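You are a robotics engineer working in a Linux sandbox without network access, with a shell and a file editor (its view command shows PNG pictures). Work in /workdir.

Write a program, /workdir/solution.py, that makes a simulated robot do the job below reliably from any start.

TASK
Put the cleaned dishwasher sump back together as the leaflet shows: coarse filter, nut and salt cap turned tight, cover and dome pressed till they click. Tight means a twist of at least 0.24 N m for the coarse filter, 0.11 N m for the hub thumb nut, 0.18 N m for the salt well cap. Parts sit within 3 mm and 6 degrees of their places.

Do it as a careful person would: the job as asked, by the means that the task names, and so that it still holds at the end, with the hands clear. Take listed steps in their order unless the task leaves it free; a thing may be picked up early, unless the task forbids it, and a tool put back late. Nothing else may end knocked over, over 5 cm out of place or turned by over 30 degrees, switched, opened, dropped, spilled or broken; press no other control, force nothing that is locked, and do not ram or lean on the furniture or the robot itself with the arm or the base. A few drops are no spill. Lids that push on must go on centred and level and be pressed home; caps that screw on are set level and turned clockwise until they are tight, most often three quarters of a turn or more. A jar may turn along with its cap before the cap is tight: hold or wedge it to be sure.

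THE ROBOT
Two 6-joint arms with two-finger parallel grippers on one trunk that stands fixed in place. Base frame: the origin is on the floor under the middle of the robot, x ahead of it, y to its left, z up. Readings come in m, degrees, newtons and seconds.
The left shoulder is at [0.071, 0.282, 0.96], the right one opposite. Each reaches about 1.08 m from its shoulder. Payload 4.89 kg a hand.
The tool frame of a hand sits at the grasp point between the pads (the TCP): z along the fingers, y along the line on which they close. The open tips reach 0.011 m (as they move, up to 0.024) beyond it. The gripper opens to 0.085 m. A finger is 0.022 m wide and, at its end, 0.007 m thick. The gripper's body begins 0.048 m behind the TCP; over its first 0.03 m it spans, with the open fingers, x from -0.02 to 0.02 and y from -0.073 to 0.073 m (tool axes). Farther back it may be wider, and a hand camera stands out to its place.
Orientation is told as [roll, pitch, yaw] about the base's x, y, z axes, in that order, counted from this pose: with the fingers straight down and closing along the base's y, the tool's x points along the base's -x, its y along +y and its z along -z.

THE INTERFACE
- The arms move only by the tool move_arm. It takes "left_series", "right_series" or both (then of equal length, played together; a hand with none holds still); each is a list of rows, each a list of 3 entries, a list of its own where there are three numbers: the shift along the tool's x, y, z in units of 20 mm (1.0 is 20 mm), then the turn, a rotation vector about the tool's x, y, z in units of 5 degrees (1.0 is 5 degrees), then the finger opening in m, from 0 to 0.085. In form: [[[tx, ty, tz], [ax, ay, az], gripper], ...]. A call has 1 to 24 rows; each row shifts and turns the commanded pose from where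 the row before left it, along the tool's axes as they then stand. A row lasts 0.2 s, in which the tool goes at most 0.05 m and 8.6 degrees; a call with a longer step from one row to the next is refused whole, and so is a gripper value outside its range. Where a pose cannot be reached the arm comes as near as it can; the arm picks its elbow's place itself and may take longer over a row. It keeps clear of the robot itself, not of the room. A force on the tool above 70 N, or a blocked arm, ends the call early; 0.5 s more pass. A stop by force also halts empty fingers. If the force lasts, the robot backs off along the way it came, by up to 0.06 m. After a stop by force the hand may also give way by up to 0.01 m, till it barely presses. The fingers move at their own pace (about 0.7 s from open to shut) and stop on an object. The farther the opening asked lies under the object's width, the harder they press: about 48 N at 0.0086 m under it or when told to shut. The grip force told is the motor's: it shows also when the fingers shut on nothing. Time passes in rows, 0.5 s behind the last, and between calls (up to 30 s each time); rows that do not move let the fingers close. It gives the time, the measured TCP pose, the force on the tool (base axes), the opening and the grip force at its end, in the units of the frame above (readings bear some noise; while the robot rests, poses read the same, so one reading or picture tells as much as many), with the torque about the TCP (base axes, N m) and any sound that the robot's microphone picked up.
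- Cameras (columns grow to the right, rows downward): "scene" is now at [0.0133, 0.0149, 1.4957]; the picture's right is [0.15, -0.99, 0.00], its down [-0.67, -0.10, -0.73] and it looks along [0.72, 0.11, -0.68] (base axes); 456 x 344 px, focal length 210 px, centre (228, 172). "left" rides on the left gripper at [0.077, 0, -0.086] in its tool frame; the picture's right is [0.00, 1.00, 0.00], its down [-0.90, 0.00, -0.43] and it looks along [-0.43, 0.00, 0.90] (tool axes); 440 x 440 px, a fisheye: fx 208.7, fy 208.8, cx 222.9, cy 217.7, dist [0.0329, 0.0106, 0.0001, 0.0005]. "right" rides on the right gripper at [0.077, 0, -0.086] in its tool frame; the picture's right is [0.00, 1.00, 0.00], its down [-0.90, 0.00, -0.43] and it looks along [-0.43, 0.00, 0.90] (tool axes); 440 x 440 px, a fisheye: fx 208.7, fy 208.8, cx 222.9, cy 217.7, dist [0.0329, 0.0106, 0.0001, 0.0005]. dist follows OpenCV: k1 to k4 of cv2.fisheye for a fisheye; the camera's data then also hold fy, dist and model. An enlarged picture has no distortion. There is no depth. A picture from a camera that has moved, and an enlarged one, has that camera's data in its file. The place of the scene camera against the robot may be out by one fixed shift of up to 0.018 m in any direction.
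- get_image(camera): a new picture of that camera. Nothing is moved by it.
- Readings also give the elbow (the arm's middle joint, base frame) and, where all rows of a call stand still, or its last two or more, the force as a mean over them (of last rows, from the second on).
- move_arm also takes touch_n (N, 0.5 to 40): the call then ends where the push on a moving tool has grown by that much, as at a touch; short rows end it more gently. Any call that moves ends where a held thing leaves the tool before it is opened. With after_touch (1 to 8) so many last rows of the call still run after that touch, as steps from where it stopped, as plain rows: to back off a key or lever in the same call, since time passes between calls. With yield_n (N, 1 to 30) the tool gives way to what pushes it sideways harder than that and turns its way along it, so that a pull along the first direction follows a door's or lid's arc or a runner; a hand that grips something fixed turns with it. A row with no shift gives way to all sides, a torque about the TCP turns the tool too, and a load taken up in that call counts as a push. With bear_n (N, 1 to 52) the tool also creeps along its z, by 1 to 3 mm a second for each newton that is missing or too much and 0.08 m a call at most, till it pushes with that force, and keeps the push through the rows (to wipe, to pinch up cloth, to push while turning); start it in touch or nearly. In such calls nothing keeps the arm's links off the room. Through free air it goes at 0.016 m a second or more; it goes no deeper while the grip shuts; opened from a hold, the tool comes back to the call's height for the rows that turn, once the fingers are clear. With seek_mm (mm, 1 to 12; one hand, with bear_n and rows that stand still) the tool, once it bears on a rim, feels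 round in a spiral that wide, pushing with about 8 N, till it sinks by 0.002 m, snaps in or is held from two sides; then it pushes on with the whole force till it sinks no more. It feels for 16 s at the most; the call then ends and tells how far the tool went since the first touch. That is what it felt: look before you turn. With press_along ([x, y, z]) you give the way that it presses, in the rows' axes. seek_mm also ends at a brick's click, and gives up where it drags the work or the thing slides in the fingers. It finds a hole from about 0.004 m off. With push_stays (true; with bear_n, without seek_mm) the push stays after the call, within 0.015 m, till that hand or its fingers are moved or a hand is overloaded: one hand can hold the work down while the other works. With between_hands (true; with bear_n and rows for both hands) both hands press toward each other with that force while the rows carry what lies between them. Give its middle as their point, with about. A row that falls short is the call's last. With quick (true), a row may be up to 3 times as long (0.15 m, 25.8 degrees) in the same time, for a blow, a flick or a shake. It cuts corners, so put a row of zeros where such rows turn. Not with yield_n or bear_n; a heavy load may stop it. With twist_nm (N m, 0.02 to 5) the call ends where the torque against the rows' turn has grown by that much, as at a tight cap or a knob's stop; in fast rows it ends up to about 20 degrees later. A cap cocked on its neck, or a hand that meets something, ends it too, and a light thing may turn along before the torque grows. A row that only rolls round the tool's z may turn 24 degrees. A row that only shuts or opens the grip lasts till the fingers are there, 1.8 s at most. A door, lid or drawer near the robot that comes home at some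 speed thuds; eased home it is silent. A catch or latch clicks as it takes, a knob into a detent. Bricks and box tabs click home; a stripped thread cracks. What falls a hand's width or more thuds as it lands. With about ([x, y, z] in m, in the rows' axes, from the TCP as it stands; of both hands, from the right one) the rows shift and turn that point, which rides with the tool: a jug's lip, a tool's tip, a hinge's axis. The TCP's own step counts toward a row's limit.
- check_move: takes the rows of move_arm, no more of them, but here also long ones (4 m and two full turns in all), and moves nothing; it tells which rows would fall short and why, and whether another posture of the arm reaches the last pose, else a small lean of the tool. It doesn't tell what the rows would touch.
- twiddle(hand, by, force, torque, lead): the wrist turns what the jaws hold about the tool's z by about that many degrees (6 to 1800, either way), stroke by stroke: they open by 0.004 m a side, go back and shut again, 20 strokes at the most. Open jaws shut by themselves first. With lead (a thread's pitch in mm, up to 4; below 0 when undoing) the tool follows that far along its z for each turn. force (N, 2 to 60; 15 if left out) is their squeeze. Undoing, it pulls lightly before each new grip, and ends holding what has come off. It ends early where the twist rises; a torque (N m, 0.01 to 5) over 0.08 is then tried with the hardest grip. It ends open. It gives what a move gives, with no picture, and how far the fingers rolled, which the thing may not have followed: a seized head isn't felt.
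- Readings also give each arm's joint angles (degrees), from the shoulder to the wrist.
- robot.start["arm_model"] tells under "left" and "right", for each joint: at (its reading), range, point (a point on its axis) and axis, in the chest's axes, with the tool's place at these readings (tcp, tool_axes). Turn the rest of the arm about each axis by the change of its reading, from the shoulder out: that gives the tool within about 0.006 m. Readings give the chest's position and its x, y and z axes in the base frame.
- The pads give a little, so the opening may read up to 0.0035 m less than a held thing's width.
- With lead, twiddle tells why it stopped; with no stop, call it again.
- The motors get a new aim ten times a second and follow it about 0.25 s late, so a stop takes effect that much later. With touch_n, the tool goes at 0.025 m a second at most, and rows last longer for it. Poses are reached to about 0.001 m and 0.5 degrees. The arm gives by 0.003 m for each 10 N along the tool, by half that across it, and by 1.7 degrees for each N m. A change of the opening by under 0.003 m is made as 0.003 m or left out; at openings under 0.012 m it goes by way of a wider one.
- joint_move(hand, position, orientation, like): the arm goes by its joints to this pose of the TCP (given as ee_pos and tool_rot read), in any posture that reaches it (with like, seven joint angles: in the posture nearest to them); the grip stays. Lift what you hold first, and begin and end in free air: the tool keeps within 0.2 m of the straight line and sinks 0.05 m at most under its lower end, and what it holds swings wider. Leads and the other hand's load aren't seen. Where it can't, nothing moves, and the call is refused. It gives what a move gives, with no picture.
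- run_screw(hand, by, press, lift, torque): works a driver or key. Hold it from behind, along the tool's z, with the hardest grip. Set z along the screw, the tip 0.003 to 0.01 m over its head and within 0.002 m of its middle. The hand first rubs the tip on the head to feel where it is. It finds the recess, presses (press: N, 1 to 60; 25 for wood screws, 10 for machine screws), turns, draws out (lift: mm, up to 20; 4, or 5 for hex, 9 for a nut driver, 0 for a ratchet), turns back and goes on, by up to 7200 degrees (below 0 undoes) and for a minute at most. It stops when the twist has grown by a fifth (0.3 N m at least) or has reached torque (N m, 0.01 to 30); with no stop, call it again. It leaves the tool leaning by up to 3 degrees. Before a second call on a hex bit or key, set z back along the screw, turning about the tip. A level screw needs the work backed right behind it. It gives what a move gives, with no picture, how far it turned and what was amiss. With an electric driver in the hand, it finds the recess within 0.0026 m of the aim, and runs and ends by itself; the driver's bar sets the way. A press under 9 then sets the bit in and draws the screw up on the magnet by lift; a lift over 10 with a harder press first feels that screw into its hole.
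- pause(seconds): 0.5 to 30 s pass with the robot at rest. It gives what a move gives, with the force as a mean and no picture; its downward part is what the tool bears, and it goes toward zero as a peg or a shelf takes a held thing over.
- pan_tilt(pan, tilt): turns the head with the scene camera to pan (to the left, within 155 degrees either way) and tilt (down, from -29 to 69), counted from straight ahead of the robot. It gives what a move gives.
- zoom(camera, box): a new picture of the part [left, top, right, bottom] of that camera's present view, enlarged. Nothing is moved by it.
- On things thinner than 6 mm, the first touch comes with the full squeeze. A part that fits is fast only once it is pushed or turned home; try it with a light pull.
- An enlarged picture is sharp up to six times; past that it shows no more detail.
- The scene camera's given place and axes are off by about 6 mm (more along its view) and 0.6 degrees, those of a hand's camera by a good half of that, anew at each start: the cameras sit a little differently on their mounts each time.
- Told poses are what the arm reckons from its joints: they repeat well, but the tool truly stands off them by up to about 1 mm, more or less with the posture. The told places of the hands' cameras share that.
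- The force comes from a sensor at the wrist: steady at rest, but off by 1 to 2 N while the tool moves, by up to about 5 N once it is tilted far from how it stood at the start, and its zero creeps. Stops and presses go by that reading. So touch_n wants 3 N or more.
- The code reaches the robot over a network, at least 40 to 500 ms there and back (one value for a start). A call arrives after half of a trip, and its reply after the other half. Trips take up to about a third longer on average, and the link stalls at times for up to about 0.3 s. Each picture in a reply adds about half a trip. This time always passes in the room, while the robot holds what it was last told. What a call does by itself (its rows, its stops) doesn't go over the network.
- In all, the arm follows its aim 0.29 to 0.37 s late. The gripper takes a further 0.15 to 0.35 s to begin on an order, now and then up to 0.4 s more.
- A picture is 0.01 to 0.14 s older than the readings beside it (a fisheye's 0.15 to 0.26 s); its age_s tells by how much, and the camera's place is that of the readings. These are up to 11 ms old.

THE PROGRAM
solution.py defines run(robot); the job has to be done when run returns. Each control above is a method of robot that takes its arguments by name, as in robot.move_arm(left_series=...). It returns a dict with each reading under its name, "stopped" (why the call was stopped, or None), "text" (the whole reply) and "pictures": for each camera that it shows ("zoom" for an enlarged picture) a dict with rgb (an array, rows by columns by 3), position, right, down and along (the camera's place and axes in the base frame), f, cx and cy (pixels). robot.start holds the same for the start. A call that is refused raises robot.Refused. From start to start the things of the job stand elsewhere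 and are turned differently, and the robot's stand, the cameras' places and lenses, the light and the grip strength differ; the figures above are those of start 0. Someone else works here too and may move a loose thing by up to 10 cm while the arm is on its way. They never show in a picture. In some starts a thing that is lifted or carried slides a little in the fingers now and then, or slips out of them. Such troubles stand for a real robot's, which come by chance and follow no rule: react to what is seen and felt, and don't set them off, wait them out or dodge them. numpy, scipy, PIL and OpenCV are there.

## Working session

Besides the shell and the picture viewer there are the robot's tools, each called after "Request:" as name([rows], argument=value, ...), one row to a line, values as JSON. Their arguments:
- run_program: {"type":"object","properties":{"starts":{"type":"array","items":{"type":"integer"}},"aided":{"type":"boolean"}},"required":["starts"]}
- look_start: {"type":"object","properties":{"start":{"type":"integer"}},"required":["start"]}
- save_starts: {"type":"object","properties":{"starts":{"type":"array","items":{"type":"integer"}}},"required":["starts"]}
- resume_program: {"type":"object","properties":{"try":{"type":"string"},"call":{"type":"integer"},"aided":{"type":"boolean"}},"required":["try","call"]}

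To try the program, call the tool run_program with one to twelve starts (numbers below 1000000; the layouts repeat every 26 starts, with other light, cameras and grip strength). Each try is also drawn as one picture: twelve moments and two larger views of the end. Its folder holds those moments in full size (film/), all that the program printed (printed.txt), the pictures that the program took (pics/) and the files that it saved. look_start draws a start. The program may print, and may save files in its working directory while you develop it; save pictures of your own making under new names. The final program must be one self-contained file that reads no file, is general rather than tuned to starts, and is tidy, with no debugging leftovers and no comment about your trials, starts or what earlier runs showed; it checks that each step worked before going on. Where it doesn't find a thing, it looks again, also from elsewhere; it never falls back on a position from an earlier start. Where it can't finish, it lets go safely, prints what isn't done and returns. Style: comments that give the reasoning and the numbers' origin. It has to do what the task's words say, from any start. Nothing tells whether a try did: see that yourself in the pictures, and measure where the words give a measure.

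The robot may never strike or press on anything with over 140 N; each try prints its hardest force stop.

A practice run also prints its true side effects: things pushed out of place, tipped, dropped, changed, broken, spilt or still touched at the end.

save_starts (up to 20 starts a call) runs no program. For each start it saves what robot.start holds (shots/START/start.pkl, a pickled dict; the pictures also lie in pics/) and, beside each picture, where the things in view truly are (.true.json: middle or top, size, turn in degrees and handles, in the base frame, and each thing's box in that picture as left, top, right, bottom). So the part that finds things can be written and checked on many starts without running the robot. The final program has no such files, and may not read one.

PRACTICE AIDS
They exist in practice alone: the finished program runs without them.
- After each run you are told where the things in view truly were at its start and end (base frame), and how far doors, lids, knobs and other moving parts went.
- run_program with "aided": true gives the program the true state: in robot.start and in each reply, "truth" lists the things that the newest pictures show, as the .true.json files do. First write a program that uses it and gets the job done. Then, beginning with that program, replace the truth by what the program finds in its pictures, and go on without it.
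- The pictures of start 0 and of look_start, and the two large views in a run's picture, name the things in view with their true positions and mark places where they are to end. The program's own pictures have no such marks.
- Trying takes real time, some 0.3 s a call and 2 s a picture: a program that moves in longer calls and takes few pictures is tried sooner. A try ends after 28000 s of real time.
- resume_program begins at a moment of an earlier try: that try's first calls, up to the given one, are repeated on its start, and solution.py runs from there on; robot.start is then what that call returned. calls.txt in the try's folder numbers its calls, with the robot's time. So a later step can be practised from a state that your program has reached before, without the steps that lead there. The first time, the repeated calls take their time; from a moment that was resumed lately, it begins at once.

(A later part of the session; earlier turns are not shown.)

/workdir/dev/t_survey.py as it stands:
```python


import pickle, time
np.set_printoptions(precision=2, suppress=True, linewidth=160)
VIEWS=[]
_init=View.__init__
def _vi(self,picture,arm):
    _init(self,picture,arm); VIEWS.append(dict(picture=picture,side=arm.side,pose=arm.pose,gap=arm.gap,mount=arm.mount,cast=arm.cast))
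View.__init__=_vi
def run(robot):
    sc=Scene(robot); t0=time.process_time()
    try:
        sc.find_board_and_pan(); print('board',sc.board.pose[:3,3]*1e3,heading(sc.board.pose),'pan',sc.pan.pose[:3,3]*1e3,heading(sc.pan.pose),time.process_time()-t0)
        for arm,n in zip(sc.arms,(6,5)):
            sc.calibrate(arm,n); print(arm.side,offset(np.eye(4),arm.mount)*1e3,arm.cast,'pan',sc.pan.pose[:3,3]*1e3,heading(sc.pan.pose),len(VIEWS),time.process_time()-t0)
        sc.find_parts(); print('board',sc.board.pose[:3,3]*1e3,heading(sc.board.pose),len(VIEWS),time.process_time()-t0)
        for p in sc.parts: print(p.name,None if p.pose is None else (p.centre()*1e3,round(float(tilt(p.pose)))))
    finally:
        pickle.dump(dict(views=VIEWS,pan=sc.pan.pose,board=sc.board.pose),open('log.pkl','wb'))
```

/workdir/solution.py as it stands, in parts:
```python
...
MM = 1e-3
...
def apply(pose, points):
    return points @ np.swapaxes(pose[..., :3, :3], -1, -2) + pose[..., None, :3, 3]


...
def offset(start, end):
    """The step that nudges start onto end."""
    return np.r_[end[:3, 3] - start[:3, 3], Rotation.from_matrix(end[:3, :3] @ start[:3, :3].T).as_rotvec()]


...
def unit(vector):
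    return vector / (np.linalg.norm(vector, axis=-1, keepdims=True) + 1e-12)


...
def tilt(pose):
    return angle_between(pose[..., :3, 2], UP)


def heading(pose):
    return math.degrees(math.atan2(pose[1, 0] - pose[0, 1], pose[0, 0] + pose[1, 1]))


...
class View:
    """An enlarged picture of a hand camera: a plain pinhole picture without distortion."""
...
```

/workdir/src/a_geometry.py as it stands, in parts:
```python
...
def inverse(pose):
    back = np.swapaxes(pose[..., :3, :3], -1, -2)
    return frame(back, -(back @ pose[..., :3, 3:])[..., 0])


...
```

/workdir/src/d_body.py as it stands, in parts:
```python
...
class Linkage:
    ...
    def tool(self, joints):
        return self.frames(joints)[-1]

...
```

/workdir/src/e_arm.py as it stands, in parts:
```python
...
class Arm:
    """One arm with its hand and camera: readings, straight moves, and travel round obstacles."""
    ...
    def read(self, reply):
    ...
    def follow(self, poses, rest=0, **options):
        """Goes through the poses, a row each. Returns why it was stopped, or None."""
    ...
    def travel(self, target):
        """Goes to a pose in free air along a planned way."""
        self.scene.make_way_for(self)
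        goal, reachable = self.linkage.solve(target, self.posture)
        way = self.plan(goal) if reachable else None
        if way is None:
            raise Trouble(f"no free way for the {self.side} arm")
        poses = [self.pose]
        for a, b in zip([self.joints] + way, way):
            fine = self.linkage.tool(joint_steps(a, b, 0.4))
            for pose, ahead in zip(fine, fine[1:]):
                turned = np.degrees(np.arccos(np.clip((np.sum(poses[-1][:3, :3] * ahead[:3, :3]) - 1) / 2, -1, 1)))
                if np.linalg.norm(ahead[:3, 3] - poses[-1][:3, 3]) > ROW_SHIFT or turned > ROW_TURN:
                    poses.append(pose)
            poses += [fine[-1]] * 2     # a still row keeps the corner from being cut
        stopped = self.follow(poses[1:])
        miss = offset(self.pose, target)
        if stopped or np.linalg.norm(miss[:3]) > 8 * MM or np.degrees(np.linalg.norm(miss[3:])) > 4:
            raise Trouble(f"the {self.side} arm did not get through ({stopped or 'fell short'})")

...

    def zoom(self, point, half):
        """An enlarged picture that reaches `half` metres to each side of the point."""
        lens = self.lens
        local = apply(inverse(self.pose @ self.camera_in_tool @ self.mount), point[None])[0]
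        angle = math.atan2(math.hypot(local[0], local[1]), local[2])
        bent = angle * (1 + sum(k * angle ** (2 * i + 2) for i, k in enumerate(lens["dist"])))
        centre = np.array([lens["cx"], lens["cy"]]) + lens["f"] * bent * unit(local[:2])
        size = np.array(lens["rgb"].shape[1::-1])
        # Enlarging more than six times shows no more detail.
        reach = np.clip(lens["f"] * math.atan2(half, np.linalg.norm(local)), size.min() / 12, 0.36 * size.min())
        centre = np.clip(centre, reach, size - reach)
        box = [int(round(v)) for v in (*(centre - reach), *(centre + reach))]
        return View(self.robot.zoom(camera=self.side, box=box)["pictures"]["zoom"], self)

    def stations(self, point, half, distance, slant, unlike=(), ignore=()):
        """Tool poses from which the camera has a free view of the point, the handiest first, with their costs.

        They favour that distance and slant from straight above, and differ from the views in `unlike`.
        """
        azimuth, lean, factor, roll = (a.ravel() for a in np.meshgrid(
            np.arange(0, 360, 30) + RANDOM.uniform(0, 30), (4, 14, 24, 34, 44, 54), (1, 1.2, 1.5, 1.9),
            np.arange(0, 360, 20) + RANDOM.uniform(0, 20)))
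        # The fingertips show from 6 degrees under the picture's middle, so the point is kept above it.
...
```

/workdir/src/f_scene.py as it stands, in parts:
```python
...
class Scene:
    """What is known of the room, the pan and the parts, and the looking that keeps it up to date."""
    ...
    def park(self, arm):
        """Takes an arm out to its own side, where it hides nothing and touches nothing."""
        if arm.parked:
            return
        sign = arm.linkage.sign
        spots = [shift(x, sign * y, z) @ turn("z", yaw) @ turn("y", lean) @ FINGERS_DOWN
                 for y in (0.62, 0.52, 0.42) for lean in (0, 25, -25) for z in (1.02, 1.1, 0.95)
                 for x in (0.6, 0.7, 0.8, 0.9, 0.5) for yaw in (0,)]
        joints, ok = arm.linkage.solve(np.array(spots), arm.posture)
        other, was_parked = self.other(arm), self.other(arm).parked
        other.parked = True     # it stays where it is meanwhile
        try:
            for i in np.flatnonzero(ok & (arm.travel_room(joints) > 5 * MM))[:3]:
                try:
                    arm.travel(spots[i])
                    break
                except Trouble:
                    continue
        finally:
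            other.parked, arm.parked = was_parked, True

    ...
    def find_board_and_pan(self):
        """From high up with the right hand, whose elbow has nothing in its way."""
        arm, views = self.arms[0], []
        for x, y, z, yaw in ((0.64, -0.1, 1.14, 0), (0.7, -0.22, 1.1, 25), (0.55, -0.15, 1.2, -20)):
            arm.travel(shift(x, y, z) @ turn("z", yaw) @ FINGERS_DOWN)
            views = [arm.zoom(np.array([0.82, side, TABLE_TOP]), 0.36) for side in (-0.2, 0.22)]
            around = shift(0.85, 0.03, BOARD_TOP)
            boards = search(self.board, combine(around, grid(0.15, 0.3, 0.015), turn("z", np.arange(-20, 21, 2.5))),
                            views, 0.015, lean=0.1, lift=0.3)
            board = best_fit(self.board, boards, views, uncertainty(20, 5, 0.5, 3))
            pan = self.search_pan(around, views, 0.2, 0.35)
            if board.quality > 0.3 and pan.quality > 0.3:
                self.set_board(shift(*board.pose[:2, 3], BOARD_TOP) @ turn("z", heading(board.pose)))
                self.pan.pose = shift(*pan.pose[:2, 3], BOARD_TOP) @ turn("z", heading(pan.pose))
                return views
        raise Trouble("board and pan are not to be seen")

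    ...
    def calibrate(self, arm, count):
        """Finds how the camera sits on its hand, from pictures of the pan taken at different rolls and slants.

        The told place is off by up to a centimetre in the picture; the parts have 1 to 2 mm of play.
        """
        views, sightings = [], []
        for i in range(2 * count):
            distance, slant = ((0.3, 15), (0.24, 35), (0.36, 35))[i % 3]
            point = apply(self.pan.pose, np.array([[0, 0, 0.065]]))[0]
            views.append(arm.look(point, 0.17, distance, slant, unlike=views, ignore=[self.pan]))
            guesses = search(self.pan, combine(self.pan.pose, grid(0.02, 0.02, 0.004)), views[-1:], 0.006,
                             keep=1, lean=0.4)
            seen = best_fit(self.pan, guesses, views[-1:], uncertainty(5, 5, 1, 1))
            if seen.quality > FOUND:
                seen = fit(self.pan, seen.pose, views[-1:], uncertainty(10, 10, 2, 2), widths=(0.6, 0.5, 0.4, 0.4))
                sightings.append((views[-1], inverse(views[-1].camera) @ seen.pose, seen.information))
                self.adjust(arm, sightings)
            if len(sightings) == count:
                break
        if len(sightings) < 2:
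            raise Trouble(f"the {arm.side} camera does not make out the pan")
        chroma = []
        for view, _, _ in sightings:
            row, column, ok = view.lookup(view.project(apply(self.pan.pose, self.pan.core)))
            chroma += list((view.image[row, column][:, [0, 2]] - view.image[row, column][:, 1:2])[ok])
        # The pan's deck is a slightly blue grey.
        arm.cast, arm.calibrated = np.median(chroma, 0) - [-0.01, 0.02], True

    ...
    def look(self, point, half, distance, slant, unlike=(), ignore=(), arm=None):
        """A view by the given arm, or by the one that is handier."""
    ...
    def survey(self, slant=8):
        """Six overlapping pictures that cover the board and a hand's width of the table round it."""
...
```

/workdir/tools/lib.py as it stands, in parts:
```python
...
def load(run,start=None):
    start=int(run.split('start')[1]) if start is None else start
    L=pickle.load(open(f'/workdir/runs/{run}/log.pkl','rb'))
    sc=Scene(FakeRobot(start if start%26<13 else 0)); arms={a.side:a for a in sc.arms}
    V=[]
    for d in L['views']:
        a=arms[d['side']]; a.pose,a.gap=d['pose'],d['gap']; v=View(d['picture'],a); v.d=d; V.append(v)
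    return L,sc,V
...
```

View /workdir/view/a.png

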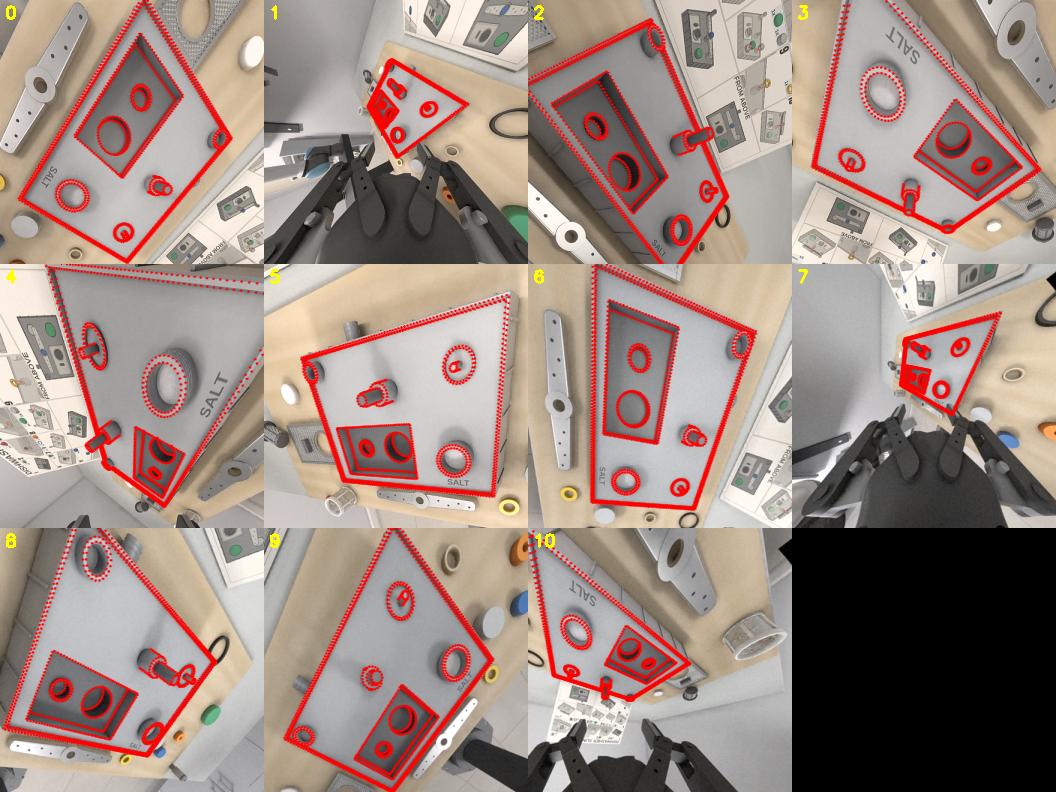

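```bash
cd /workdir; grep zoom runs/013_start4/calls.txt | cut -c1-150; cat > tools/c2.py <<'EOF'
exec(open('/workdir/tools/lib.py').read())
L,sc,V=load('013_start4')
for v in V:
    rel=inverse(v.tool@v.arm.camera_in_tool)@v.told
    print(v.focal,v.middle,v.rgb.shape,rel[:3,2],rel[:3,3]*1e3)
EOF
python tools/c2.py
```

```text
2 1.5 s zoom
3 1.7 s zoom
5 7.2 s zoom
7 11.7 s zoom
9 15.4 s zoom
11 21.5 s zoom
13 25.0 s zoom
15 28.7 s zoom
18 38.1 s zoom
20 42.6 s zoom
22 46.9 s zoom
25 57.1 s zoom
27 61.9 s zoom
29 64.8 s zoom
31 67.4 s zoom
33 70.0 s zoom
35 72.2 s zoom
37 75.0 s zoom
39 77.0 s zoom
[279.9 279.9] [300.8 198.7] (440, 440, 3) [-0.  0.  1.] [-0.2  -0.29 -0.21]
[247. 247.] [ -3.2 199.5] (440, 440, 3) [-0.  0.  1.] [-0.2  -0.29 -0.21]
[282.2 282.2] [221.7 405.6] (440, 440, 3) [0. 0. 1.] [ 1.02  0.31 -0.36]
[102.6 102.6] [219.3 219.3] (440, 440, 3) [ 0. -0.  1.] [ 0.64 -1.02 -1.06]
[369.8 369.8] [226.  415.7] (440, 440, 3) [ 0. -0.  1.] [ 2.23 -1.05  0.41]
[287.7 287.7] [221.6 405.1] (440, 440, 3) [-0. -0.  1.] [-0.06 -0.42 -0.25]
[209.9 209.9] [221.4 382.8] (440, 440, 3) [ 0. -0.  1.] [-0.55 -1.49 -0.35]
[372.5 372.5] [219.  417.1] (440, 440, 3) [ 0. -0.  1.] [ 0.74 -1.14 -1.14]
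[280.4 280.4] [220.3 403.7] (440, 440, 3) [0. 0. 1.] [-0.22  0.67  0.26]
[102.6 102.6] [219.3 219.3] (440, 440, 3) [ 0. -0.  1.] [-0.01  0.72  0.24]
[375.9 375.9] [213.4 424.1] (440, 440, 3) [0. 0. 1.] [0.35 0.95 0.83]
[285.9 285.9] [212.6 413. ] (440, 440, 3) [-0. -0.  1.] [1.03 0.53 0.45]
[140.1 140.1] [138.8 299.8] (440, 440, 3) [-0. -0.  1.] [ 0.49  0.56 -0.22]
[343.2 343.2] [215. 427.] (440, 440, 3) [-0. -0.  1.] [-0.23  0.18 -0.13]
[344.4 344.4] [212.2 424.3] (440, 440, 3) [-0. -0.  1.] [ 0.06  0.04 -0.39]
[344.4 344.4] [212.2 426. ] (440, 440, 3) [-0. -0.  1.] [ 0.16  0.47 -0.03]
[345.6 345.6] [212.2 423.2] (440, 440, 3) [-0. -0.  1.] [0.61 0.12 0.6 ]
[344.4 344.4] [206.7 426. ] (440, 440, 3) [-0. -0.  1.] [ 0.6   0.75 -0.15]
[343.2 343.2] [215. 427.] (440, 440, 3) [ 0. -0.  1.] [0.77 0.67 0.02]
```

```bash
cd /workdir; python - <<'EOF'
import re
p='src/e_arm.py'; s=open(p).read()
a=s.index('    def zoom(self, point, half):'); b=s.index('    def stations(')
s=s[:a]+'''    def steady(self):
        """Waits till the arm is at rest: a picture is up to 0.26 s older than its told place."""
        for _ in range(8):
            before = self.pose
            self.read(self.robot.pause(seconds=0.5))
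            if np.linalg.norm(offset(before, self.pose) * [1, 1, 1, 0.3, 0.3, 0.3]) < 0.25 * MM:
                break

    def zoom(self, point, half):
        """An enlarged picture that reaches `half` metres to each side of the point."""
        lens = self.lens
        local = apply(inverse(self.pose @ self.camera_in_tool @ self.mount), point[None])[0]
        # The window in the plain picture; enlarging more than six times shows no more detail.
        reach = max(math.atan2(half, np.linalg.norm(local)), math.radians(10))
        low, high = (np.tan(np.clip(np.arctan2(local[:2], local[2]) + side * reach, -0.95, 0.95)) for side in (-1, 1))
        corners = np.array([[low, [low[0], high[1]]], [[high[0], low[1]], high]])
        # Its corners in the fisheye picture.
        angle = np.arctan(np.linalg.norm(corners, axis=2, keepdims=True))
        bent = angle * (1 + sum(k * angle ** (2 * i + 2) for i, k in enumerate(lens["dist"])))
        uv = np.clip([lens["cx"], lens["cy"]] + lens["f"] * bent * unit(corners), 0, lens["rgb"].shape[1::-1])
        box = uv[0, :, 0].max(), uv[:, 0, 1].max(), uv[1, :, 0].min(), uv[:, 1, 1].min()
        return View(self.robot.zoom(camera=self.side, box=[round(v) for v in box])["pictures"]["zoom"], self)

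'''+s[b:]
s=s.replace('''                continue
            return self.zoom(point, half)''','''                continue
            self.steady()
            return self.zoom(point, half)''')
open(p,'w').write(s)
p='src/f_scene.py'; s=open(p).read()
s=s.replace('''            views = [arm.zoom(np.array([0.82''','''            arm.steady()
            views = [arm.zoom(np.array([0.82''')
s=s.replace('''            distance, slant = ((0.3, 15), (0.24, 35), (0.36, 35))[i % 3]
            point = apply(self.pan.pose, np.array([[0, 0, 0.065]]))[0]
            views.append(arm.look(point, 0.17, distance, slant, unlike=views, ignore=[self.pan]))
''','''            distance, slant = ((0.3, 12), (0.2, 32), (0.3, 35))[i % 3]
            point = apply(self.pan.pose, np.array([[0.07 * (-1) ** i, -0.02, 0.06]]))[0]
            views.append(arm.look(point, 0.4 * distance, distance, slant, unlike=views, ignore=[self.pan]))
''')
open(p,'w').write(s)
EOF
cat >> dev/t_survey.py <<'EOF'
_st=Arm.steady
def st(self):
    out=[]
    for _ in range(4):
        before=self.pose; self.read(self.robot.pause(seconds=0.5)); o=offset(before,self.pose)*1e3; out.append((round(np.linalg.norm(o[:3]),2),round(np.linalg.norm(o[3:]),1)))
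    print('steady',[(float(a),float(b)) for a,b in out])
Arm.steady=st
EOF
cat src/[a-z]_*.py dev/t_survey.py > solution.py
```

```text
(no output)
```

Request:
run_program(starts=[4])

```text
start 4: the program ran to its end; ended at 167 s after 112 calls; force stops 0; side effects: none; picture: runs/014_start4/film.png
truly, at the start (base frame, m): sump pan middle [0.847, 0.13, 0.812], turned -90.0 degrees; check valve middle [0.625, 0.426, 0.759], turned 84.0 degrees; sump sieve middle [0.785, 0.395, 0.761], turned -90.0 degrees; fine filter middle [0.649, 0.344, 0.782], turned 29.0 degrees; bearing ring middle [0.674, -0.035, 0.753], turned 55.0 degrees; short spray arm middle [0.67, 0.13, 0.757], turned -90.0 degrees; float middle [0.776, -0.175, 0.757], turned 141.0 degrees; salt seal middle [0.975, -0.094, 0.753], turned 58.0 degrees; feed pipe middle [0.674, -0.261, 0.784], turned 152.0 degrees; pump cover middle [0.896, 0.413, 0.757], turned 7.0 degrees; coarse filter middle [0.816, 0.525, 0.77], turned 61.0 degrees; hub thumb nut middle [0.717, -0.14, 0.758], turned 22.0 degrees; float dome middle [0.75, -0.073, 0.763], turned -138.0 degrees; salt well cap middle [0.865, -0.242, 0.758], turned 47.0 degrees
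truly, at the end (base frame, m): sump pan middle [0.847, 0.13, 0.812], turned -90.0 degrees; check valve middle [0.625, 0.426, 0.759], turned 84.0 degrees; sump sieve middle [0.785, 0.395, 0.761], turned -90.0 degrees; fine filter middle [0.649, 0.344, 0.782], turned 29.0 degrees; bearing ring middle [0.674, -0.035, 0.753], turned 55.0 degrees; short spray arm middle [0.67, 0.13, 0.757], turned -90.0 degrees; float middle [0.776, -0.175, 0.757], turned 141.0 degrees; salt seal middle [0.975, -0.094, 0.753], turned 58.0 degrees; feed pipe middle [0.674, -0.261, 0.784], turned 152.0 degrees; pump cover middle [0.896, 0.413, 0.757], turned 7.0 degrees; coarse filter middle [0.816, 0.525, 0.77], turned 61.0 degrees; hub thumb nut middle [0.717, -0.14, 0.758], turned 22.0 degrees; float dome middle [0.75, -0.073, 0.763], turned -138.0 degrees; salt well cap middle [0.865, -0.242, 0.758], turned 47.0 degrees; sump board middle [0.82, 0.13, 0.75], turned -90.0 degrees
steady [(0.24, 1.7), (0.0, 0.0), (0.0, 0.0), (0.0, 0.0)]
board [812.83 124.48 749.  ] -0.19260242633502964 pan [835.77 125.38 749.  ] -90.20451756519986 3.3614124309999998
steady [(0.37, 1.7), (0.0, 0.0), (0.0, 0.0), (0.0, 0.0)]
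steady [(0.32, 1.7), (0.1, 0.0), (0.1, 0.0), (0.1, 0.0)]
steady [(0.5, 1.7), (0.14, 0.0), (0.14, 0.0), (0.1, 0.0)]
steady [(0.24, 1.7), (0.1, 0.0), (0.0, 0.0), (0.0, 0.0)]
steady [(0.14, 0.0), (0.1, 0.0), (0.1, 0.0), (0.0, 0.0)]
steady [(0.35, 3.0), (0.0, 0.0), (0.0, 0.0), (0.0, 1.7)]
right [-2.06 -0.04 -3.85 -2.19 11.21 -1.17] [ 0.03 -0.03] pan [835.32 127.78 748.82] -89.92149801605684 8 8.67080443
steady [(0.46, 2.5), (0.1, 0.0), (0.0, 0.0), (0.0, 0.0)]
steady [(0.3, 0.0), (0.1, 0.0), (0.1, 0.0), (0.1, 0.0)]
steady [(0.14, 1.7), (0.0, 0.0), (0.0, 0.0), (0.0, 0.0)]
steady [(0.1, 1.7), (0.0, 0.0), (0.1, 0.0), (0.1, 0.0)]
steady [(0.35, 2.5), (0.0, 0.0), (0.0, 0.0), (0.1, 0.0)]
left [-3.84  5.43 -9.31 -1.51  2.45 -2.71] [ 0. -0.] pan [834.31 128.88 749.06] -89.75156402037315 13 13.333080048000001
steady [(1.05, 0.0), (0.1, 0.0), (0.1, 0.0), (0.1, 0.0)]
steady [(0.17, 0.0), (0.0, 0.0), (0.0, 0.0), (0.0, 0.0)]
steady [(0.24, 2.5), (0.0, 0.0), (0.0, 0.0), (0.0, 0.0)]
steady [(0.32, 0.0), (0.0, 0.0), (0.0, 0.0), (0.0, 0.0)]
steady [(0.3, 0.0), (0.0, 0.0), (0.0, 0.0), (0.0, 0.0)]
steady [(0.45, 1.7), (0.14, 0.0), (0.1, 0.0), (0.1, 0.0)]
board [818.78 129.25 749.1 ] 0.050791999927433135 19 37.317879764999994
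check valve (array([624.02, 425.27, 759.45]), 0)
pump cover (array([895.34, 412.13, 761.03]), 3)
sump sieve (array([784.98, 393.98, 762.08]), 0)
fine filter (array([713.21, 174.98, 778.92]), 84)
coarse filter (array([814.79, 523.58, 774.2 ]), 89)
feed pipe (array([1035.43,  102.99,  754.43]), 92)
salt seal (array([974.83, -94.27, 753.04]), 0)
float (array([ 775.85, -175.81,  760.51]), 1)
salt well cap (array([ 864.75, -241.66,  763.42]), 0)
float dome (array([747.75, -75.4 , 770.48]), 7)
bearing ring (array([673.28, -35.76, 753.29]), 0)
spray arm (array([669.21, 128.72, 756.61]), 0)
hub thumb nut (array([ 716.02, -140.19,  764.94]), 6)
```

```bash
cd /workdir; python - <<'EOF'
p='src/e_arm.py'; s=open(p).read()
a=s.index('    def steady(self):'); b=s.index('    def zoom(')
s=s[:a]+s[b:]
s=s.replace('''            self.steady()
''','')
s=s.replace('''        stopped = self.follow(poses[1:])
''','''        # The arm needs a second to come to rest, and a picture is up to 0.26 s older than its told place.
        stopped = self.follow(poses[1:], rest=3)
''')
open(p,'w').write(s)
p='src/f_scene.py'; s=open(p).read()
s=s.replace('''            arm.steady()
''','')
open(p,'w').write(s)
EOF
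cat > dev/log.py <<'EOF'


# ======== development harness ========
import pickle, time, traceback
np.set_printoptions(precision=2, suppress=True, linewidth=170)
VIEWS=[]; TRUTH={}; TAG=['']; CALLS=[0]; SC=[None]; NOW=[0]
_init=View.__init__
def _vi(self,picture,arm):
    _init(self,picture,arm); self.n=len(VIEWS); sc=arm.scene
    VIEWS.append(dict(picture=picture,side=arm.side,pose=arm.pose,gap=arm.gap,mount=arm.mount,cast=arm.cast,tag=TAG[0],truth=dict(TRUTH),call=CALLS[0],
        pan=sc.pan.pose,parts={p.name:(p.pose,p.seated) for p in sc.parts},held=arm.held and arm.held.name,in_hand=arm.in_hand))
View.__init__=_vi
class Spy:
    def __init__(s,robot):
        s._r=robot; s.start=robot.start; s.Refused=robot.Refused; s.note(robot.start)
    def note(s,reply):
        t=reply.get('truth') or []
        if isinstance(t,dict): t=t.get('things',[])
        for x in t: TRUTH[x['name']]=x
        NOW[0]=reply.get('time_s',NOW[0])
    def __getattr__(s,name):
        f=getattr(s._r,name)
        def g(**k):
            r=f(**k); CALLS[0]+=1; s.note(r); return r
        return g
TN={'spray arm':'short spray arm'}
def true_of(part): return TRUTH.get(TN.get(part.name,part.name))
def pp(p): return 'None' if p is None else f"{p[:3,3]*1e3} yaw {heading(p):.1f} tilt {tilt(p):.1f}"
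_print=print
OUT=open('trace.txt','w')
def say(*a):
    _print(f'[{CALLS[0]} {NOW[0]:.0f}s v{len(VIEWS)} c{time.process_time():.0f}]',*a,file=OUT,flush=True)
def dump(sc):
    pickle.dump(dict(views=VIEWS,pan=sc.pan.pose,board=sc.board.pose,truth=TRUTH,mounts={a.side:a.mount for a in sc.arms},casts={a.side:a.cast for a in sc.arms}),open('log.pkl','wb'))
EOF
cat > dev/t_survey.py <<'EOF'
def run(robot):
    sc=Scene(Spy(robot))
    try:
        TAG[0]='first'; sc.find_board_and_pan(); say('board',pp(sc.board.pose),'pan',pp(sc.pan.pose))
        for arm,n in zip(sc.arms,(6,5)):
            TAG[0]='cal'; sc.calibrate(arm,n); say(arm.side,offset(np.eye(4),arm.mount)*1e3,arm.cast,'pan',pp(sc.pan.pose))
        TAG[0]='survey'; sc.survey()
        for p in sc.parts:
            t=true_of(p); TAG[0]=p.name; views=[]
            if t is None: say('no truth',p.name); continue
            try:
                for _ in range(2):
                    views.append(sc.look(np.array(t['centre']),p.shape.radius+0.02,max(0.2,2.4*p.shape.radius),24,unlike=views,arm=views[0].arm if views else None))
            except Trouble as e: say(p.name,e)
    except Exception: say(traceback.format_exc())
    finally: dump(sc)
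EOF
cat > mk <<'EOF'
#!/bin/bash
cd /workdir; cat src/[a-z]_*.py dev/log.py dev/$1.py > solution.py; python -m py_compile solution.py
EOF
chmod +x mk; ./mk t_survey; python -c "
import json;print(json.dumps(json.load(open('shots/1/pics/000_scene.true.json'))['things'][1]))"
```

```text
{"name": "check valve", "centre": [0.68, 0.441, 0.754], "size": [0.023, 0.023, 0.021], "yaw": -105.0, "tilt": 33, "foot_top_z": [0.738, 0.77]}
```

Request:
run_program(starts=[26,27,31,36,37,38], aided=true)

```text
start 26: the program ran to its end; ended at 194 s after 94 calls; force stops 0; side effects: none; picture: runs/015_start26/film.png
truly, at the start (base frame, m): sump pan middle [0.894, 0.09, 0.812], turned 86.0 degrees; check valve middle [0.696, 0.319, 0.759], turned -54.0 degrees; sump sieve middle [0.835, 0.395, 0.761], turned -90.0 degrees; fine filter middle [0.73, 0.4, 0.782], turned -90.0 degrees; bearing ring middle [0.693, -0.038, 0.753], turned -115.0 degrees; short spray arm middle [0.72, 0.13, 0.757], turned -90.0 degrees; float middle [0.905, -0.269, 0.757], turned 119.0 degrees; salt seal middle [0.746, -0.219, 0.753], turned 67.0 degrees; feed pipe middle [0.915, -0.13, 0.784], turned 93.0 degrees; pump cover middle [0.688, 0.462, 0.757], turned 83.0 degrees; coarse filter middle [0.963, 0.458, 0.773], turned -146.0 degrees; hub thumb nut middle [0.691, -0.112, 0.758], turned 20.0 degrees; float dome middle [0.87, -0.187, 0.763], turned 172.0 degrees; salt well cap middle [0.998, -0.129, 0.758], turned -128.0 degrees
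truly, at the end (base frame, m): sump pan middle [0.894, 0.09, 0.812], turned 86.0 degrees; check valve middle [0.696, 0.319, 0.759], turned -54.0 degrees; sump sieve middle [0.835, 0.395, 0.761], turned -90.0 degrees; fine filter middle [0.73, 0.4, 0.782], turned -90.0 degrees; bearing ring middle [0.693, -0.038, 0.753], turned -115.0 degrees; short spray arm middle [0.72, 0.13, 0.757], turned -90.0 degrees; float middle [0.905, -0.269, 0.757], turned 119.0 degrees; salt seal middle [0.746, -0.219, 0.753], turned 67.0 degrees; feed pipe middle [0.915, -0.13, 0.784], turned 93.0 degrees; pump cover middle [0.688, 0.462, 0.757], turned 83.0 degrees; coarse filter middle [0.963, 0.458, 0.773], turned -146.0 degrees; hub thumb nut middle [0.691, -0.112, 0.758], turned 20.0 degrees; float dome middle [0.87, -0.187, 0.763], turned 172.0 degrees; salt well cap middle [0.998, -0.129, 0.758], turned -128.0 degrees; sump board middle [0.87, 0.13, 0.75], turned -90.0 degrees

start 27: the program ran to its end; ended at 38 s after 16 calls; force stops 0; side effects: none; picture: runs/015_start27/film.png
truly, at the start (base frame, m): sump pan middle [0.847, 0.03, 0.812], turned -90.0 degrees; check valve middle [0.68, 0.441, 0.754], turned -105.0 degrees; sump sieve middle [0.807, 0.393, 0.761], turned -86.0 degrees; fine filter middle [0.662, 0.229, 0.782], turned 157.0 degrees; bearing ring middle [0.748, -0.195, 0.753], turned 78.0 degrees; short spray arm middle [0.67, 0.03, 0.757], turned -90.0 degrees; float middle [0.973, -0.16, 0.757], turned -149.0 degrees; salt seal middle [0.9, -0.35, 0.753], turned 109.0 degrees; feed pipe middle [0.625, -0.242, 0.784], turned 170.0 degrees; pump cover middle [0.876, 0.24, 0.757], turned -127.0 degrees; coarse filter middle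 [0.953, 0.332, 0.773], turned 146.0 degrees; hub thumb nut middle [0.832, -0.172, 0.758], turned 52.0 degrees; float dome middle [0.775, -0.298, 0.763], turned 72.0 degrees; salt well cap middle [0.895, -0.257, 0.758], turned -72.0 degrees
truly, at the end (base frame, m): sump pan middle [0.847, 0.03, 0.812], turned -90.0 degrees; check valve middle [0.68, 0.441, 0.754], turned -105.0 degrees; sump sieve middle [0.807, 0.393, 0.761], turned -86.0 degrees; fine filter middle [0.662, 0.229, 0.782], turned 157.0 degrees; bearing ring middle [0.748, -0.195, 0.753], turned 78.0 degrees; short spray arm middle [0.67, 0.03, 0.757], turned -90.0 degrees; salt seal middle [0.9, -0.35, 0.753], turned 109.0 degrees; feed pipe middle [0.625, -0.242, 0.784], turned 170.0 degrees; pump cover middle [0.876, 0.24, 0.757], turned -127.0 degrees; coarse filter middle [0.953, 0.332, 0.773], turned 146.0 degrees; hub thumb nut middle [0.832, -0.172, 0.758], turned 52.0 degrees; float dome middle [0.775, -0.298, 0.763], turned 72.0 degrees; salt well cap middle [0.895, -0.257, 0.758], turned -72.0 degrees; sump board middle [0.82, 0.03, 0.75], turned -90.0 degrees

start 31: the program ran to its end; ended at 190 s after 91 calls; force stops 0; side effects: none; picture: runs/015_start31/film.png
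truly, at the start (base frame, m): sump pan middle [0.894, 0.096, 0.812], turned -90.0 degrees; check valve middle [0.669, 0.343, 0.759], turned -120.0 degrees; sump sieve middle [0.9, 0.456, 0.761], turned 22.0 degrees; fine filter middle [0.73, 0.29, 0.782], turned 103.0 degrees; bearing ring middle [0.819, -0.15, 0.753], turned -170.0 degrees; short spray arm middle [0.696, 0.048, 0.757], turned 79.0 degrees; float middle [0.877, -0.285, 0.757], turned 121.0 degrees; salt seal middle [1.011, -0.127, 0.753], turned 129.0 degrees; feed pipe middle [0.897, -0.197, 0.784], turned -14.0 degrees; pump cover middle [0.747, 0.378, 0.757], turned 97.0 degrees; coarse filter middle [0.974, 0.308, 0.773], turned 170.0 degrees; hub thumb nut middle [0.803, -0.265, 0.758], turned 168.0 degrees; float dome middle [0.76, -0.185, 0.763], turned 168.0 degrees; salt well cap middle [0.995, -0.232, 0.758], turned 37.0 degrees; sump board middle [0.867, 0.096, 0.75], turned -90.0 degrees
truly, at the end (base frame, m): sump pan middle [0.894, 0.096, 0.812], turned -90.0 degrees; check valve middle [0.669, 0.343, 0.759], turned -120.0 degrees; sump sieve middle [0.9, 0.456, 0.761], turned 22.0 degrees; fine filter middle [0.73, 0.29, 0.782], turned 103.0 degrees; bearing ring middle [0.819, -0.15, 0.753], turned -170.0 degrees; short spray arm middle [0.696, 0.048, 0.757], turned 79.0 degrees; float middle [0.877, -0.285, 0.757], turned 121.0 degrees; salt seal middle [1.011, -0.127, 0.753], turned 129.0 degrees; feed pipe middle [0.897, -0.197, 0.784], turned -14.0 degrees; pump cover middle [0.747, 0.378, 0.757], turned 97.0 degrees; coarse filter middle [0.974, 0.308, 0.773], turned 170.0 degrees; hub thumb nut middle [0.803, -0.265, 0.758], turned 168.0 degrees; float dome middle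 [0.76, -0.185, 0.763], turned 168.0 degrees; salt well cap middle [0.995, -0.232, 0.758], turned 37.0 degrees; sump board middle [0.867, 0.096, 0.75], turned -90.0 degrees

start 36: the program ran to its end; ended at 220 s after 95 calls; force stops 0; side effects: none; picture: runs/015_start36/film.png
truly, at the start (base frame, m): sump pan middle [0.897, 0.08, 0.812], turned -90.0 degrees; check valve middle [0.729, 0.509, 0.75], turned 96.0 degrees; sump sieve middle [0.835, 0.345, 0.761], turned -90.0 degrees; fine filter middle [0.842, 0.534, 0.765], turned 171.0 degrees; bearing ring middle [0.746, -0.146, 0.753], turned -40.0 degrees; short spray arm middle [0.72, 0.08, 0.757], turned -90.0 degrees; float middle [0.783, -0.225, 0.757], turned 164.0 degrees; salt seal middle [0.827, -0.124, 0.753], turned 164.0 degrees; feed pipe middle [0.86, -0.305, 0.784], turned -163.0 degrees; pump cover middle [0.924, 0.394, 0.757], turned -15.0 degrees; coarse filter middle [0.722, 0.429, 0.773], turned 110.0 degrees; hub thumb nut middle [0.977, -0.198, 0.758], turned -26.0 degrees; float dome middle [0.924, -0.318, 0.763], turned -109.0 degrees; salt well cap middle [1.014, -0.119, 0.758], turned 176.0 degrees
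truly, at the end (base frame, m): sump pan middle [0.897, 0.08, 0.812], turned -90.0 degrees; check valve middle [0.729, 0.509, 0.75], turned 96.0 degrees; sump sieve middle [0.835, 0.345, 0.761], turned -90.0 degrees; fine filter middle [0.842, 0.534, 0.765], turned 171.0 degrees; bearing ring middle [0.746, -0.146, 0.753], turned -40.0 degrees; short spray arm middle [0.72, 0.08, 0.757], turned -90.0 degrees; float middle [0.783, -0.225, 0.757], turned 164.0 degrees; salt seal middle [0.827, -0.124, 0.753], turned 164.0 degrees; feed pipe middle [0.86, -0.305, 0.784], turned -163.0 degrees; pump cover middle [0.924, 0.394, 0.757], turned -15.0 degrees; coarse filter middle [0.722, 0.429, 0.773], turned 110.0 degrees; hub thumb nut middle [0.977, -0.198, 0.758], turned -26.0 degrees; float dome middle [0.924, -0.318, 0.763], turned -109.0 degrees; salt well cap middle [1.014, -0.119, 0.758], turned 176.0 degrees; sump board middle [0.87, 0.08, 0.75], turned -90.0 degrees

start 37: the program ran to its end; ended at 184 s after 93 calls; force stops 0; side effects: none; picture: runs/015_start37/film.png
truly, at the start (base frame, m): sump pan middle [0.897, 0.08, 0.812], turned -90.0 degrees; check valve middle [0.697, 0.258, 0.759], turned -148.0 degrees; sump sieve middle [0.876, 0.441, 0.761], turned -26.0 degrees; fine filter middle [0.73, 0.35, 0.782], turned -90.0 degrees; bearing ring middle [0.676, -0.173, 0.753], turned -76.0 degrees; short spray arm middle [0.72, 0.08, 0.757], turned -90.0 degrees; float middle [0.745, -0.176, 0.757], turned 59.0 degrees; salt seal middle [1.015, -0.146, 0.753], turned 50.0 degrees; feed pipe middle [0.875, -0.14, 0.784], turned 39.0 degrees; pump cover middle [0.722, 0.489, 0.754], turned -108.0 degrees; coarse filter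 middle [0.901, 0.313, 0.773], turned -11.0 degrees; hub thumb nut middle [0.876, -0.192, 0.758], turned -43.0 degrees; float dome middle [0.717, -0.311, 0.763], turned 57.0 degrees; salt well cap middle [0.995, -0.272, 0.758], turned -110.0 degrees
truly, at the end (base frame, m): sump pan middle [0.897, 0.08, 0.812], turned -90.0 degrees; check valve middle [0.697, 0.258, 0.759], turned -148.0 degrees; sump sieve middle [0.876, 0.441, 0.761], turned -26.0 degrees; fine filter middle [0.746, 0.265, 0.782], turned -89.0 degrees; bearing ring middle [0.676, -0.173, 0.753], turned -76.0 degrees; short spray arm middle [0.72, 0.08, 0.757], turned -90.0 degrees; float middle [0.745, -0.176, 0.757], turned 59.0 degrees; salt seal middle [1.015, -0.146, 0.753], turned 50.0 degrees; feed pipe middle [0.875, -0.14, 0.784], turned 39.0 degrees; pump cover middle [0.722, 0.489, 0.754], turned -108.0 degrees; coarse filter middle [0.901, 0.313, 0.773], turned -11.0 degrees; hub thumb nut middle [0.876, -0.192, 0.758], turned -43.0 degrees; float dome middle [0.717, -0.311, 0.763], turned 57.0 degrees; sump board middle [0.87, 0.08, 0.75], turned -90.0 degrees

start 38: the program ran to its end; ended at 45 s after 20 calls; force stops 0; side effects: none; picture: runs/015_start38/film.png
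truly, at the start (base frame, m): sump pan middle [0.847, 0.03, 0.812], turned -90.0 degrees; check valve middle [0.657, 0.304, 0.759], turned 25.0 degrees; sump sieve middle [0.841, 0.395, 0.761], turned 3.0 degrees; fine filter middle [0.967, 0.231, 0.782], turned 85.0 degrees; bearing ring middle [0.706, -0.24, 0.753], turned 173.0 degrees; short spray arm middle [0.68, -0.024, 0.757], turned 91.0 degrees; float middle [0.671, -0.18, 0.757], turned 130.0 degrees; salt seal middle [0.786, -0.179, 0.753], turned 105.0 degrees; feed pipe middle [0.946, -0.284, 0.784], turned 160.0 degrees; pump cover middle [0.676, 0.218, 0.757], turned -178.0 degrees; coarse filter middle [0.88, 0.276, 0.773], turned 116.0 degrees; hub thumb nut middle [0.737, -0.378, 0.755], turned -102.0 degrees; float dome middle [0.68, -0.31, 0.763], turned -90.0 degrees; salt well cap middle [0.81, -0.352, 0.758], turned -167.0 degrees
truly, at the end (base frame, m): sump pan middle [0.847, 0.03, 0.812], turned -90.0 degrees; check valve middle [0.657, 0.304, 0.759], turned 25.0 degrees; sump sieve middle [0.841, 0.395, 0.761], turned 3.0 degrees; fine filter middle [0.967, 0.231, 0.782], turned 85.0 degrees; bearing ring middle [0.706, -0.24, 0.753], turned 173.0 degrees; short spray arm middle [0.68, -0.024, 0.757], turned 91.0 degrees; float middle [0.671, -0.18, 0.757], turned 130.0 degrees; salt seal middle [0.786, -0.179, 0.753], turned 105.0 degrees; feed pipe middle [0.946, -0.284, 0.784], turned 160.0 degrees; pump cover middle [0.676, 0.218, 0.757], turned -178.0 degrees; coarse filter middle [0.88, 0.276, 0.773], turned 116.0 degrees; hub thumb nut middle [0.737, -0.378, 0.755], turned -102.0 degrees; float dome middle [0.68, -0.31, 0.763], turned -90.0 degrees; salt well cap middle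 [0.81, -0.352, 0.758], turned -167.0 degrees; sump board middle [0.82, 0.03, 0.75], turned -90.0 degrees
```

```bash
cd /workdir; for r in runs/015_*; do echo == $r; cut -c1-220 $r/trace.txt | tail -12; done; du -sh runs
```

```text
== runs/015_start26
[3 2s v2 c4] board [873.89 129.88 749.  ] yaw 0.4 tilt 0.0 pan [919.14  95.15 749.  ] yaw 86.5 tilt 0.0
[17 44s v8 c9] right [-2.02 -5.86 -0.06  0.92  7.42  1.85] [0.03 0.01] pan [906.16  90.17 749.38] yaw 86.2 tilt 0.2
[30 81s v13 c13] left [ 2.3   3.46 -1.41  1.16 -2.51 -1.24] [0.   0.02] pan [905.73  90.61 749.26] yaw 86.4 tilt 0.2
== runs/015_start27
[3 2s v2 c4] board [814.34  35.07 749.  ] yaw 0.6 tilt 0.0 pan [837.92  31.96 749.  ] yaw -90.0 tilt 0.0
[16 38s v7 c8] Traceback (most recent call last):
  File "solution.py", line 1415, in run
    TAG[0]='cal'; sc.calibrate(arm,n); say(arm.side,offset(np.eye(4),arm.mount)*1e3,arm.cast,'pan',pp(sc.pan.pose))
                  ~~~~~~~~~~~~^^^^^^^
  File "solution.py", line 1186, in calibrate
    views.append(arm.look(point, 0.4 * distance, distance, slant, unlike=views, ignore=[self.pan]))
                 ~~~~~~~~^^^^^^^^^^^^^^^^^^^^^^^^^^^^^^^^^^^^^^^^^^^^^^^^^^^^^^^^^^^^^^^^^^^^^^^^^
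  File "solution.py", line 1044, in look
    raise Trouble(f"the {self.side} camera gets no free view")
<run_path>.Trouble: the right camera gets no free view

== runs/015_start31
[3 2s v2 c4] board [866.91  90.35 749.  ] yaw -0.2 tilt 0.0 pan [891.8   98.59 749.  ] yaw -90.5 tilt 0.0
[15 37s v8 c9] right [ 0.73 -0.33 -2.1  -3.65  5.93 -0.4 ] [-0.01  0.01] pan [882.26  96.09 751.  ] yaw -90.1 tilt 0.1
[27 71s v13 c13] left [ 0.98  0.39 -5.57 -2.55  3.44 -3.77] [0.   0.03] pan [882.72  97.18 748.1 ] yaw -90.0 tilt 0.1
== runs/015_start36
[3 2s v2 c4] board [862.68  79.25 749.  ] yaw 0.2 tilt 0.0 pan [890.83  88.19 749.  ] yaw -90.2 tilt 0.0
[17 44s v9 c10] right [-2.52  4.86  3.72  0.44  1.38 -8.16] [ 0.07 -0.03] pan [886.26  79.84 749.25] yaw -90.1 tilt 0.1
[29 80s v14 c14] left [ 1.29  0.8   6.32 -1.65 -4.28  0.2 ] [0.03 0.  ] pan [885.83  79.72 748.87] yaw -90.1 tilt 0.2
[46 116s v21 c14] check valve the left camera gets no free view
[63 150s v28 c15] coarse filter the left camera gets no free view
== runs/015_start37
[3 2s v2 c4] board [873.12  71.33 749.  ] yaw 0.3 tilt 0.0 pan [898.88  81.97 749.  ] yaw -90.4 tilt 0.0
[16 38s v8 c9] right [ 1.2  -3.99 -0.76  1.7   4.28  0.21] [-0.02  0.04] pan [886.23  79.83 750.5 ] yaw -90.0 tilt 0.1
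[29 76s v13 c15] left [-2.43 -2.14 -5.88 -1.95  6.41 -5.69] [0.01 0.01] pan [885.06  79.76 748.67] yaw -90.0 tilt 0.1
== runs/015_start38
[16 36s v8 c9] right [-0.17  1.89 -7.19  2.03 -1.32 -3.46] [-0.03  0.05] pan [836.2   28.3  748.92] yaw -90.1 tilt 0.1
[20 45s v8 c9] Traceback (most recent call last):
  File "solution.py", line 1415, in run
    TAG[0]='cal'; sc.calibrate(arm,n); say(arm.side,offset(np.eye(4),arm.mount)*1e3,arm.cast,'pan',pp(sc.pan.pose))
                  ~~~~~~~~~~~~^^^^^^^
  File "solution.py", line 1186, in calibrate
    views.append(arm.look(point, 0.4 * distance, distance, slant, unlike=views, ignore=[self.pan]))
                 ~~~~~~~~^^^^^^^^^^^^^^^^^^^^^^^^^^^^^^^^^^^^^^^^^^^^^^^^^^^^^^^^^^^^^^^^^^^^^^^^^
  File "solution.py", line 1044, in look
    raise Trouble(f"the {self.side} camera gets no free view")
<run_path>.Trouble: the left camera gets no free view

455M	runs
```

```bash
cd /workdir; tail -5 runs/015_start27/calls.txt; tail -7 runs/015_start38/calls.txt; ls runs/015_start27 runs/015_start27/pics | head -30; grep -n "" runs/015_start36/calls.txt | sed -n 40,50p
```

```text
12 30.2 s move_arm
13 30.4 s zoom
14 35.1 s move_arm
15 37.1 s move_arm
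16 38.1 s move_arm
14 34.7 s move_arm
15 36.4 s move_arm
16 36.5 s zoom
17 42.0 s move_arm
18 43.5 s move_arm
19 44.5 s move_arm
20 45.3 s move_arm
runs/015_start27:
calls.txt
film
film.png
log.pkl
pics
printed.txt
solution.py
trace.txt

runs/015_start27/pics:
000_left.json
000_left.png
000_right.json
000_right.png
000_scene.json
000_scene.png
002_zoom.json
002_zoom.png
003_zoom.json
003_zoom.png
006_zoom.json
006_zoom.png
009_zoom.json
009_zoom.png
011_zoom.json
011_zoom.png
014_zoom.json
014_zoom.png
017_zoom.json
40:40 103.8 s move_arm
41:41 104.2 s zoom
42:42 109.6 s move_arm
43:43 110.0 s zoom
44:44 113.3 s move_arm
45:45 114.5 s move_arm
46:46 115.8 s move_arm
47:47 118.7 s move_arm
48:48 119.2 s zoom
49:49 123.7 s move_arm
50:50 124.2 s zoom
```

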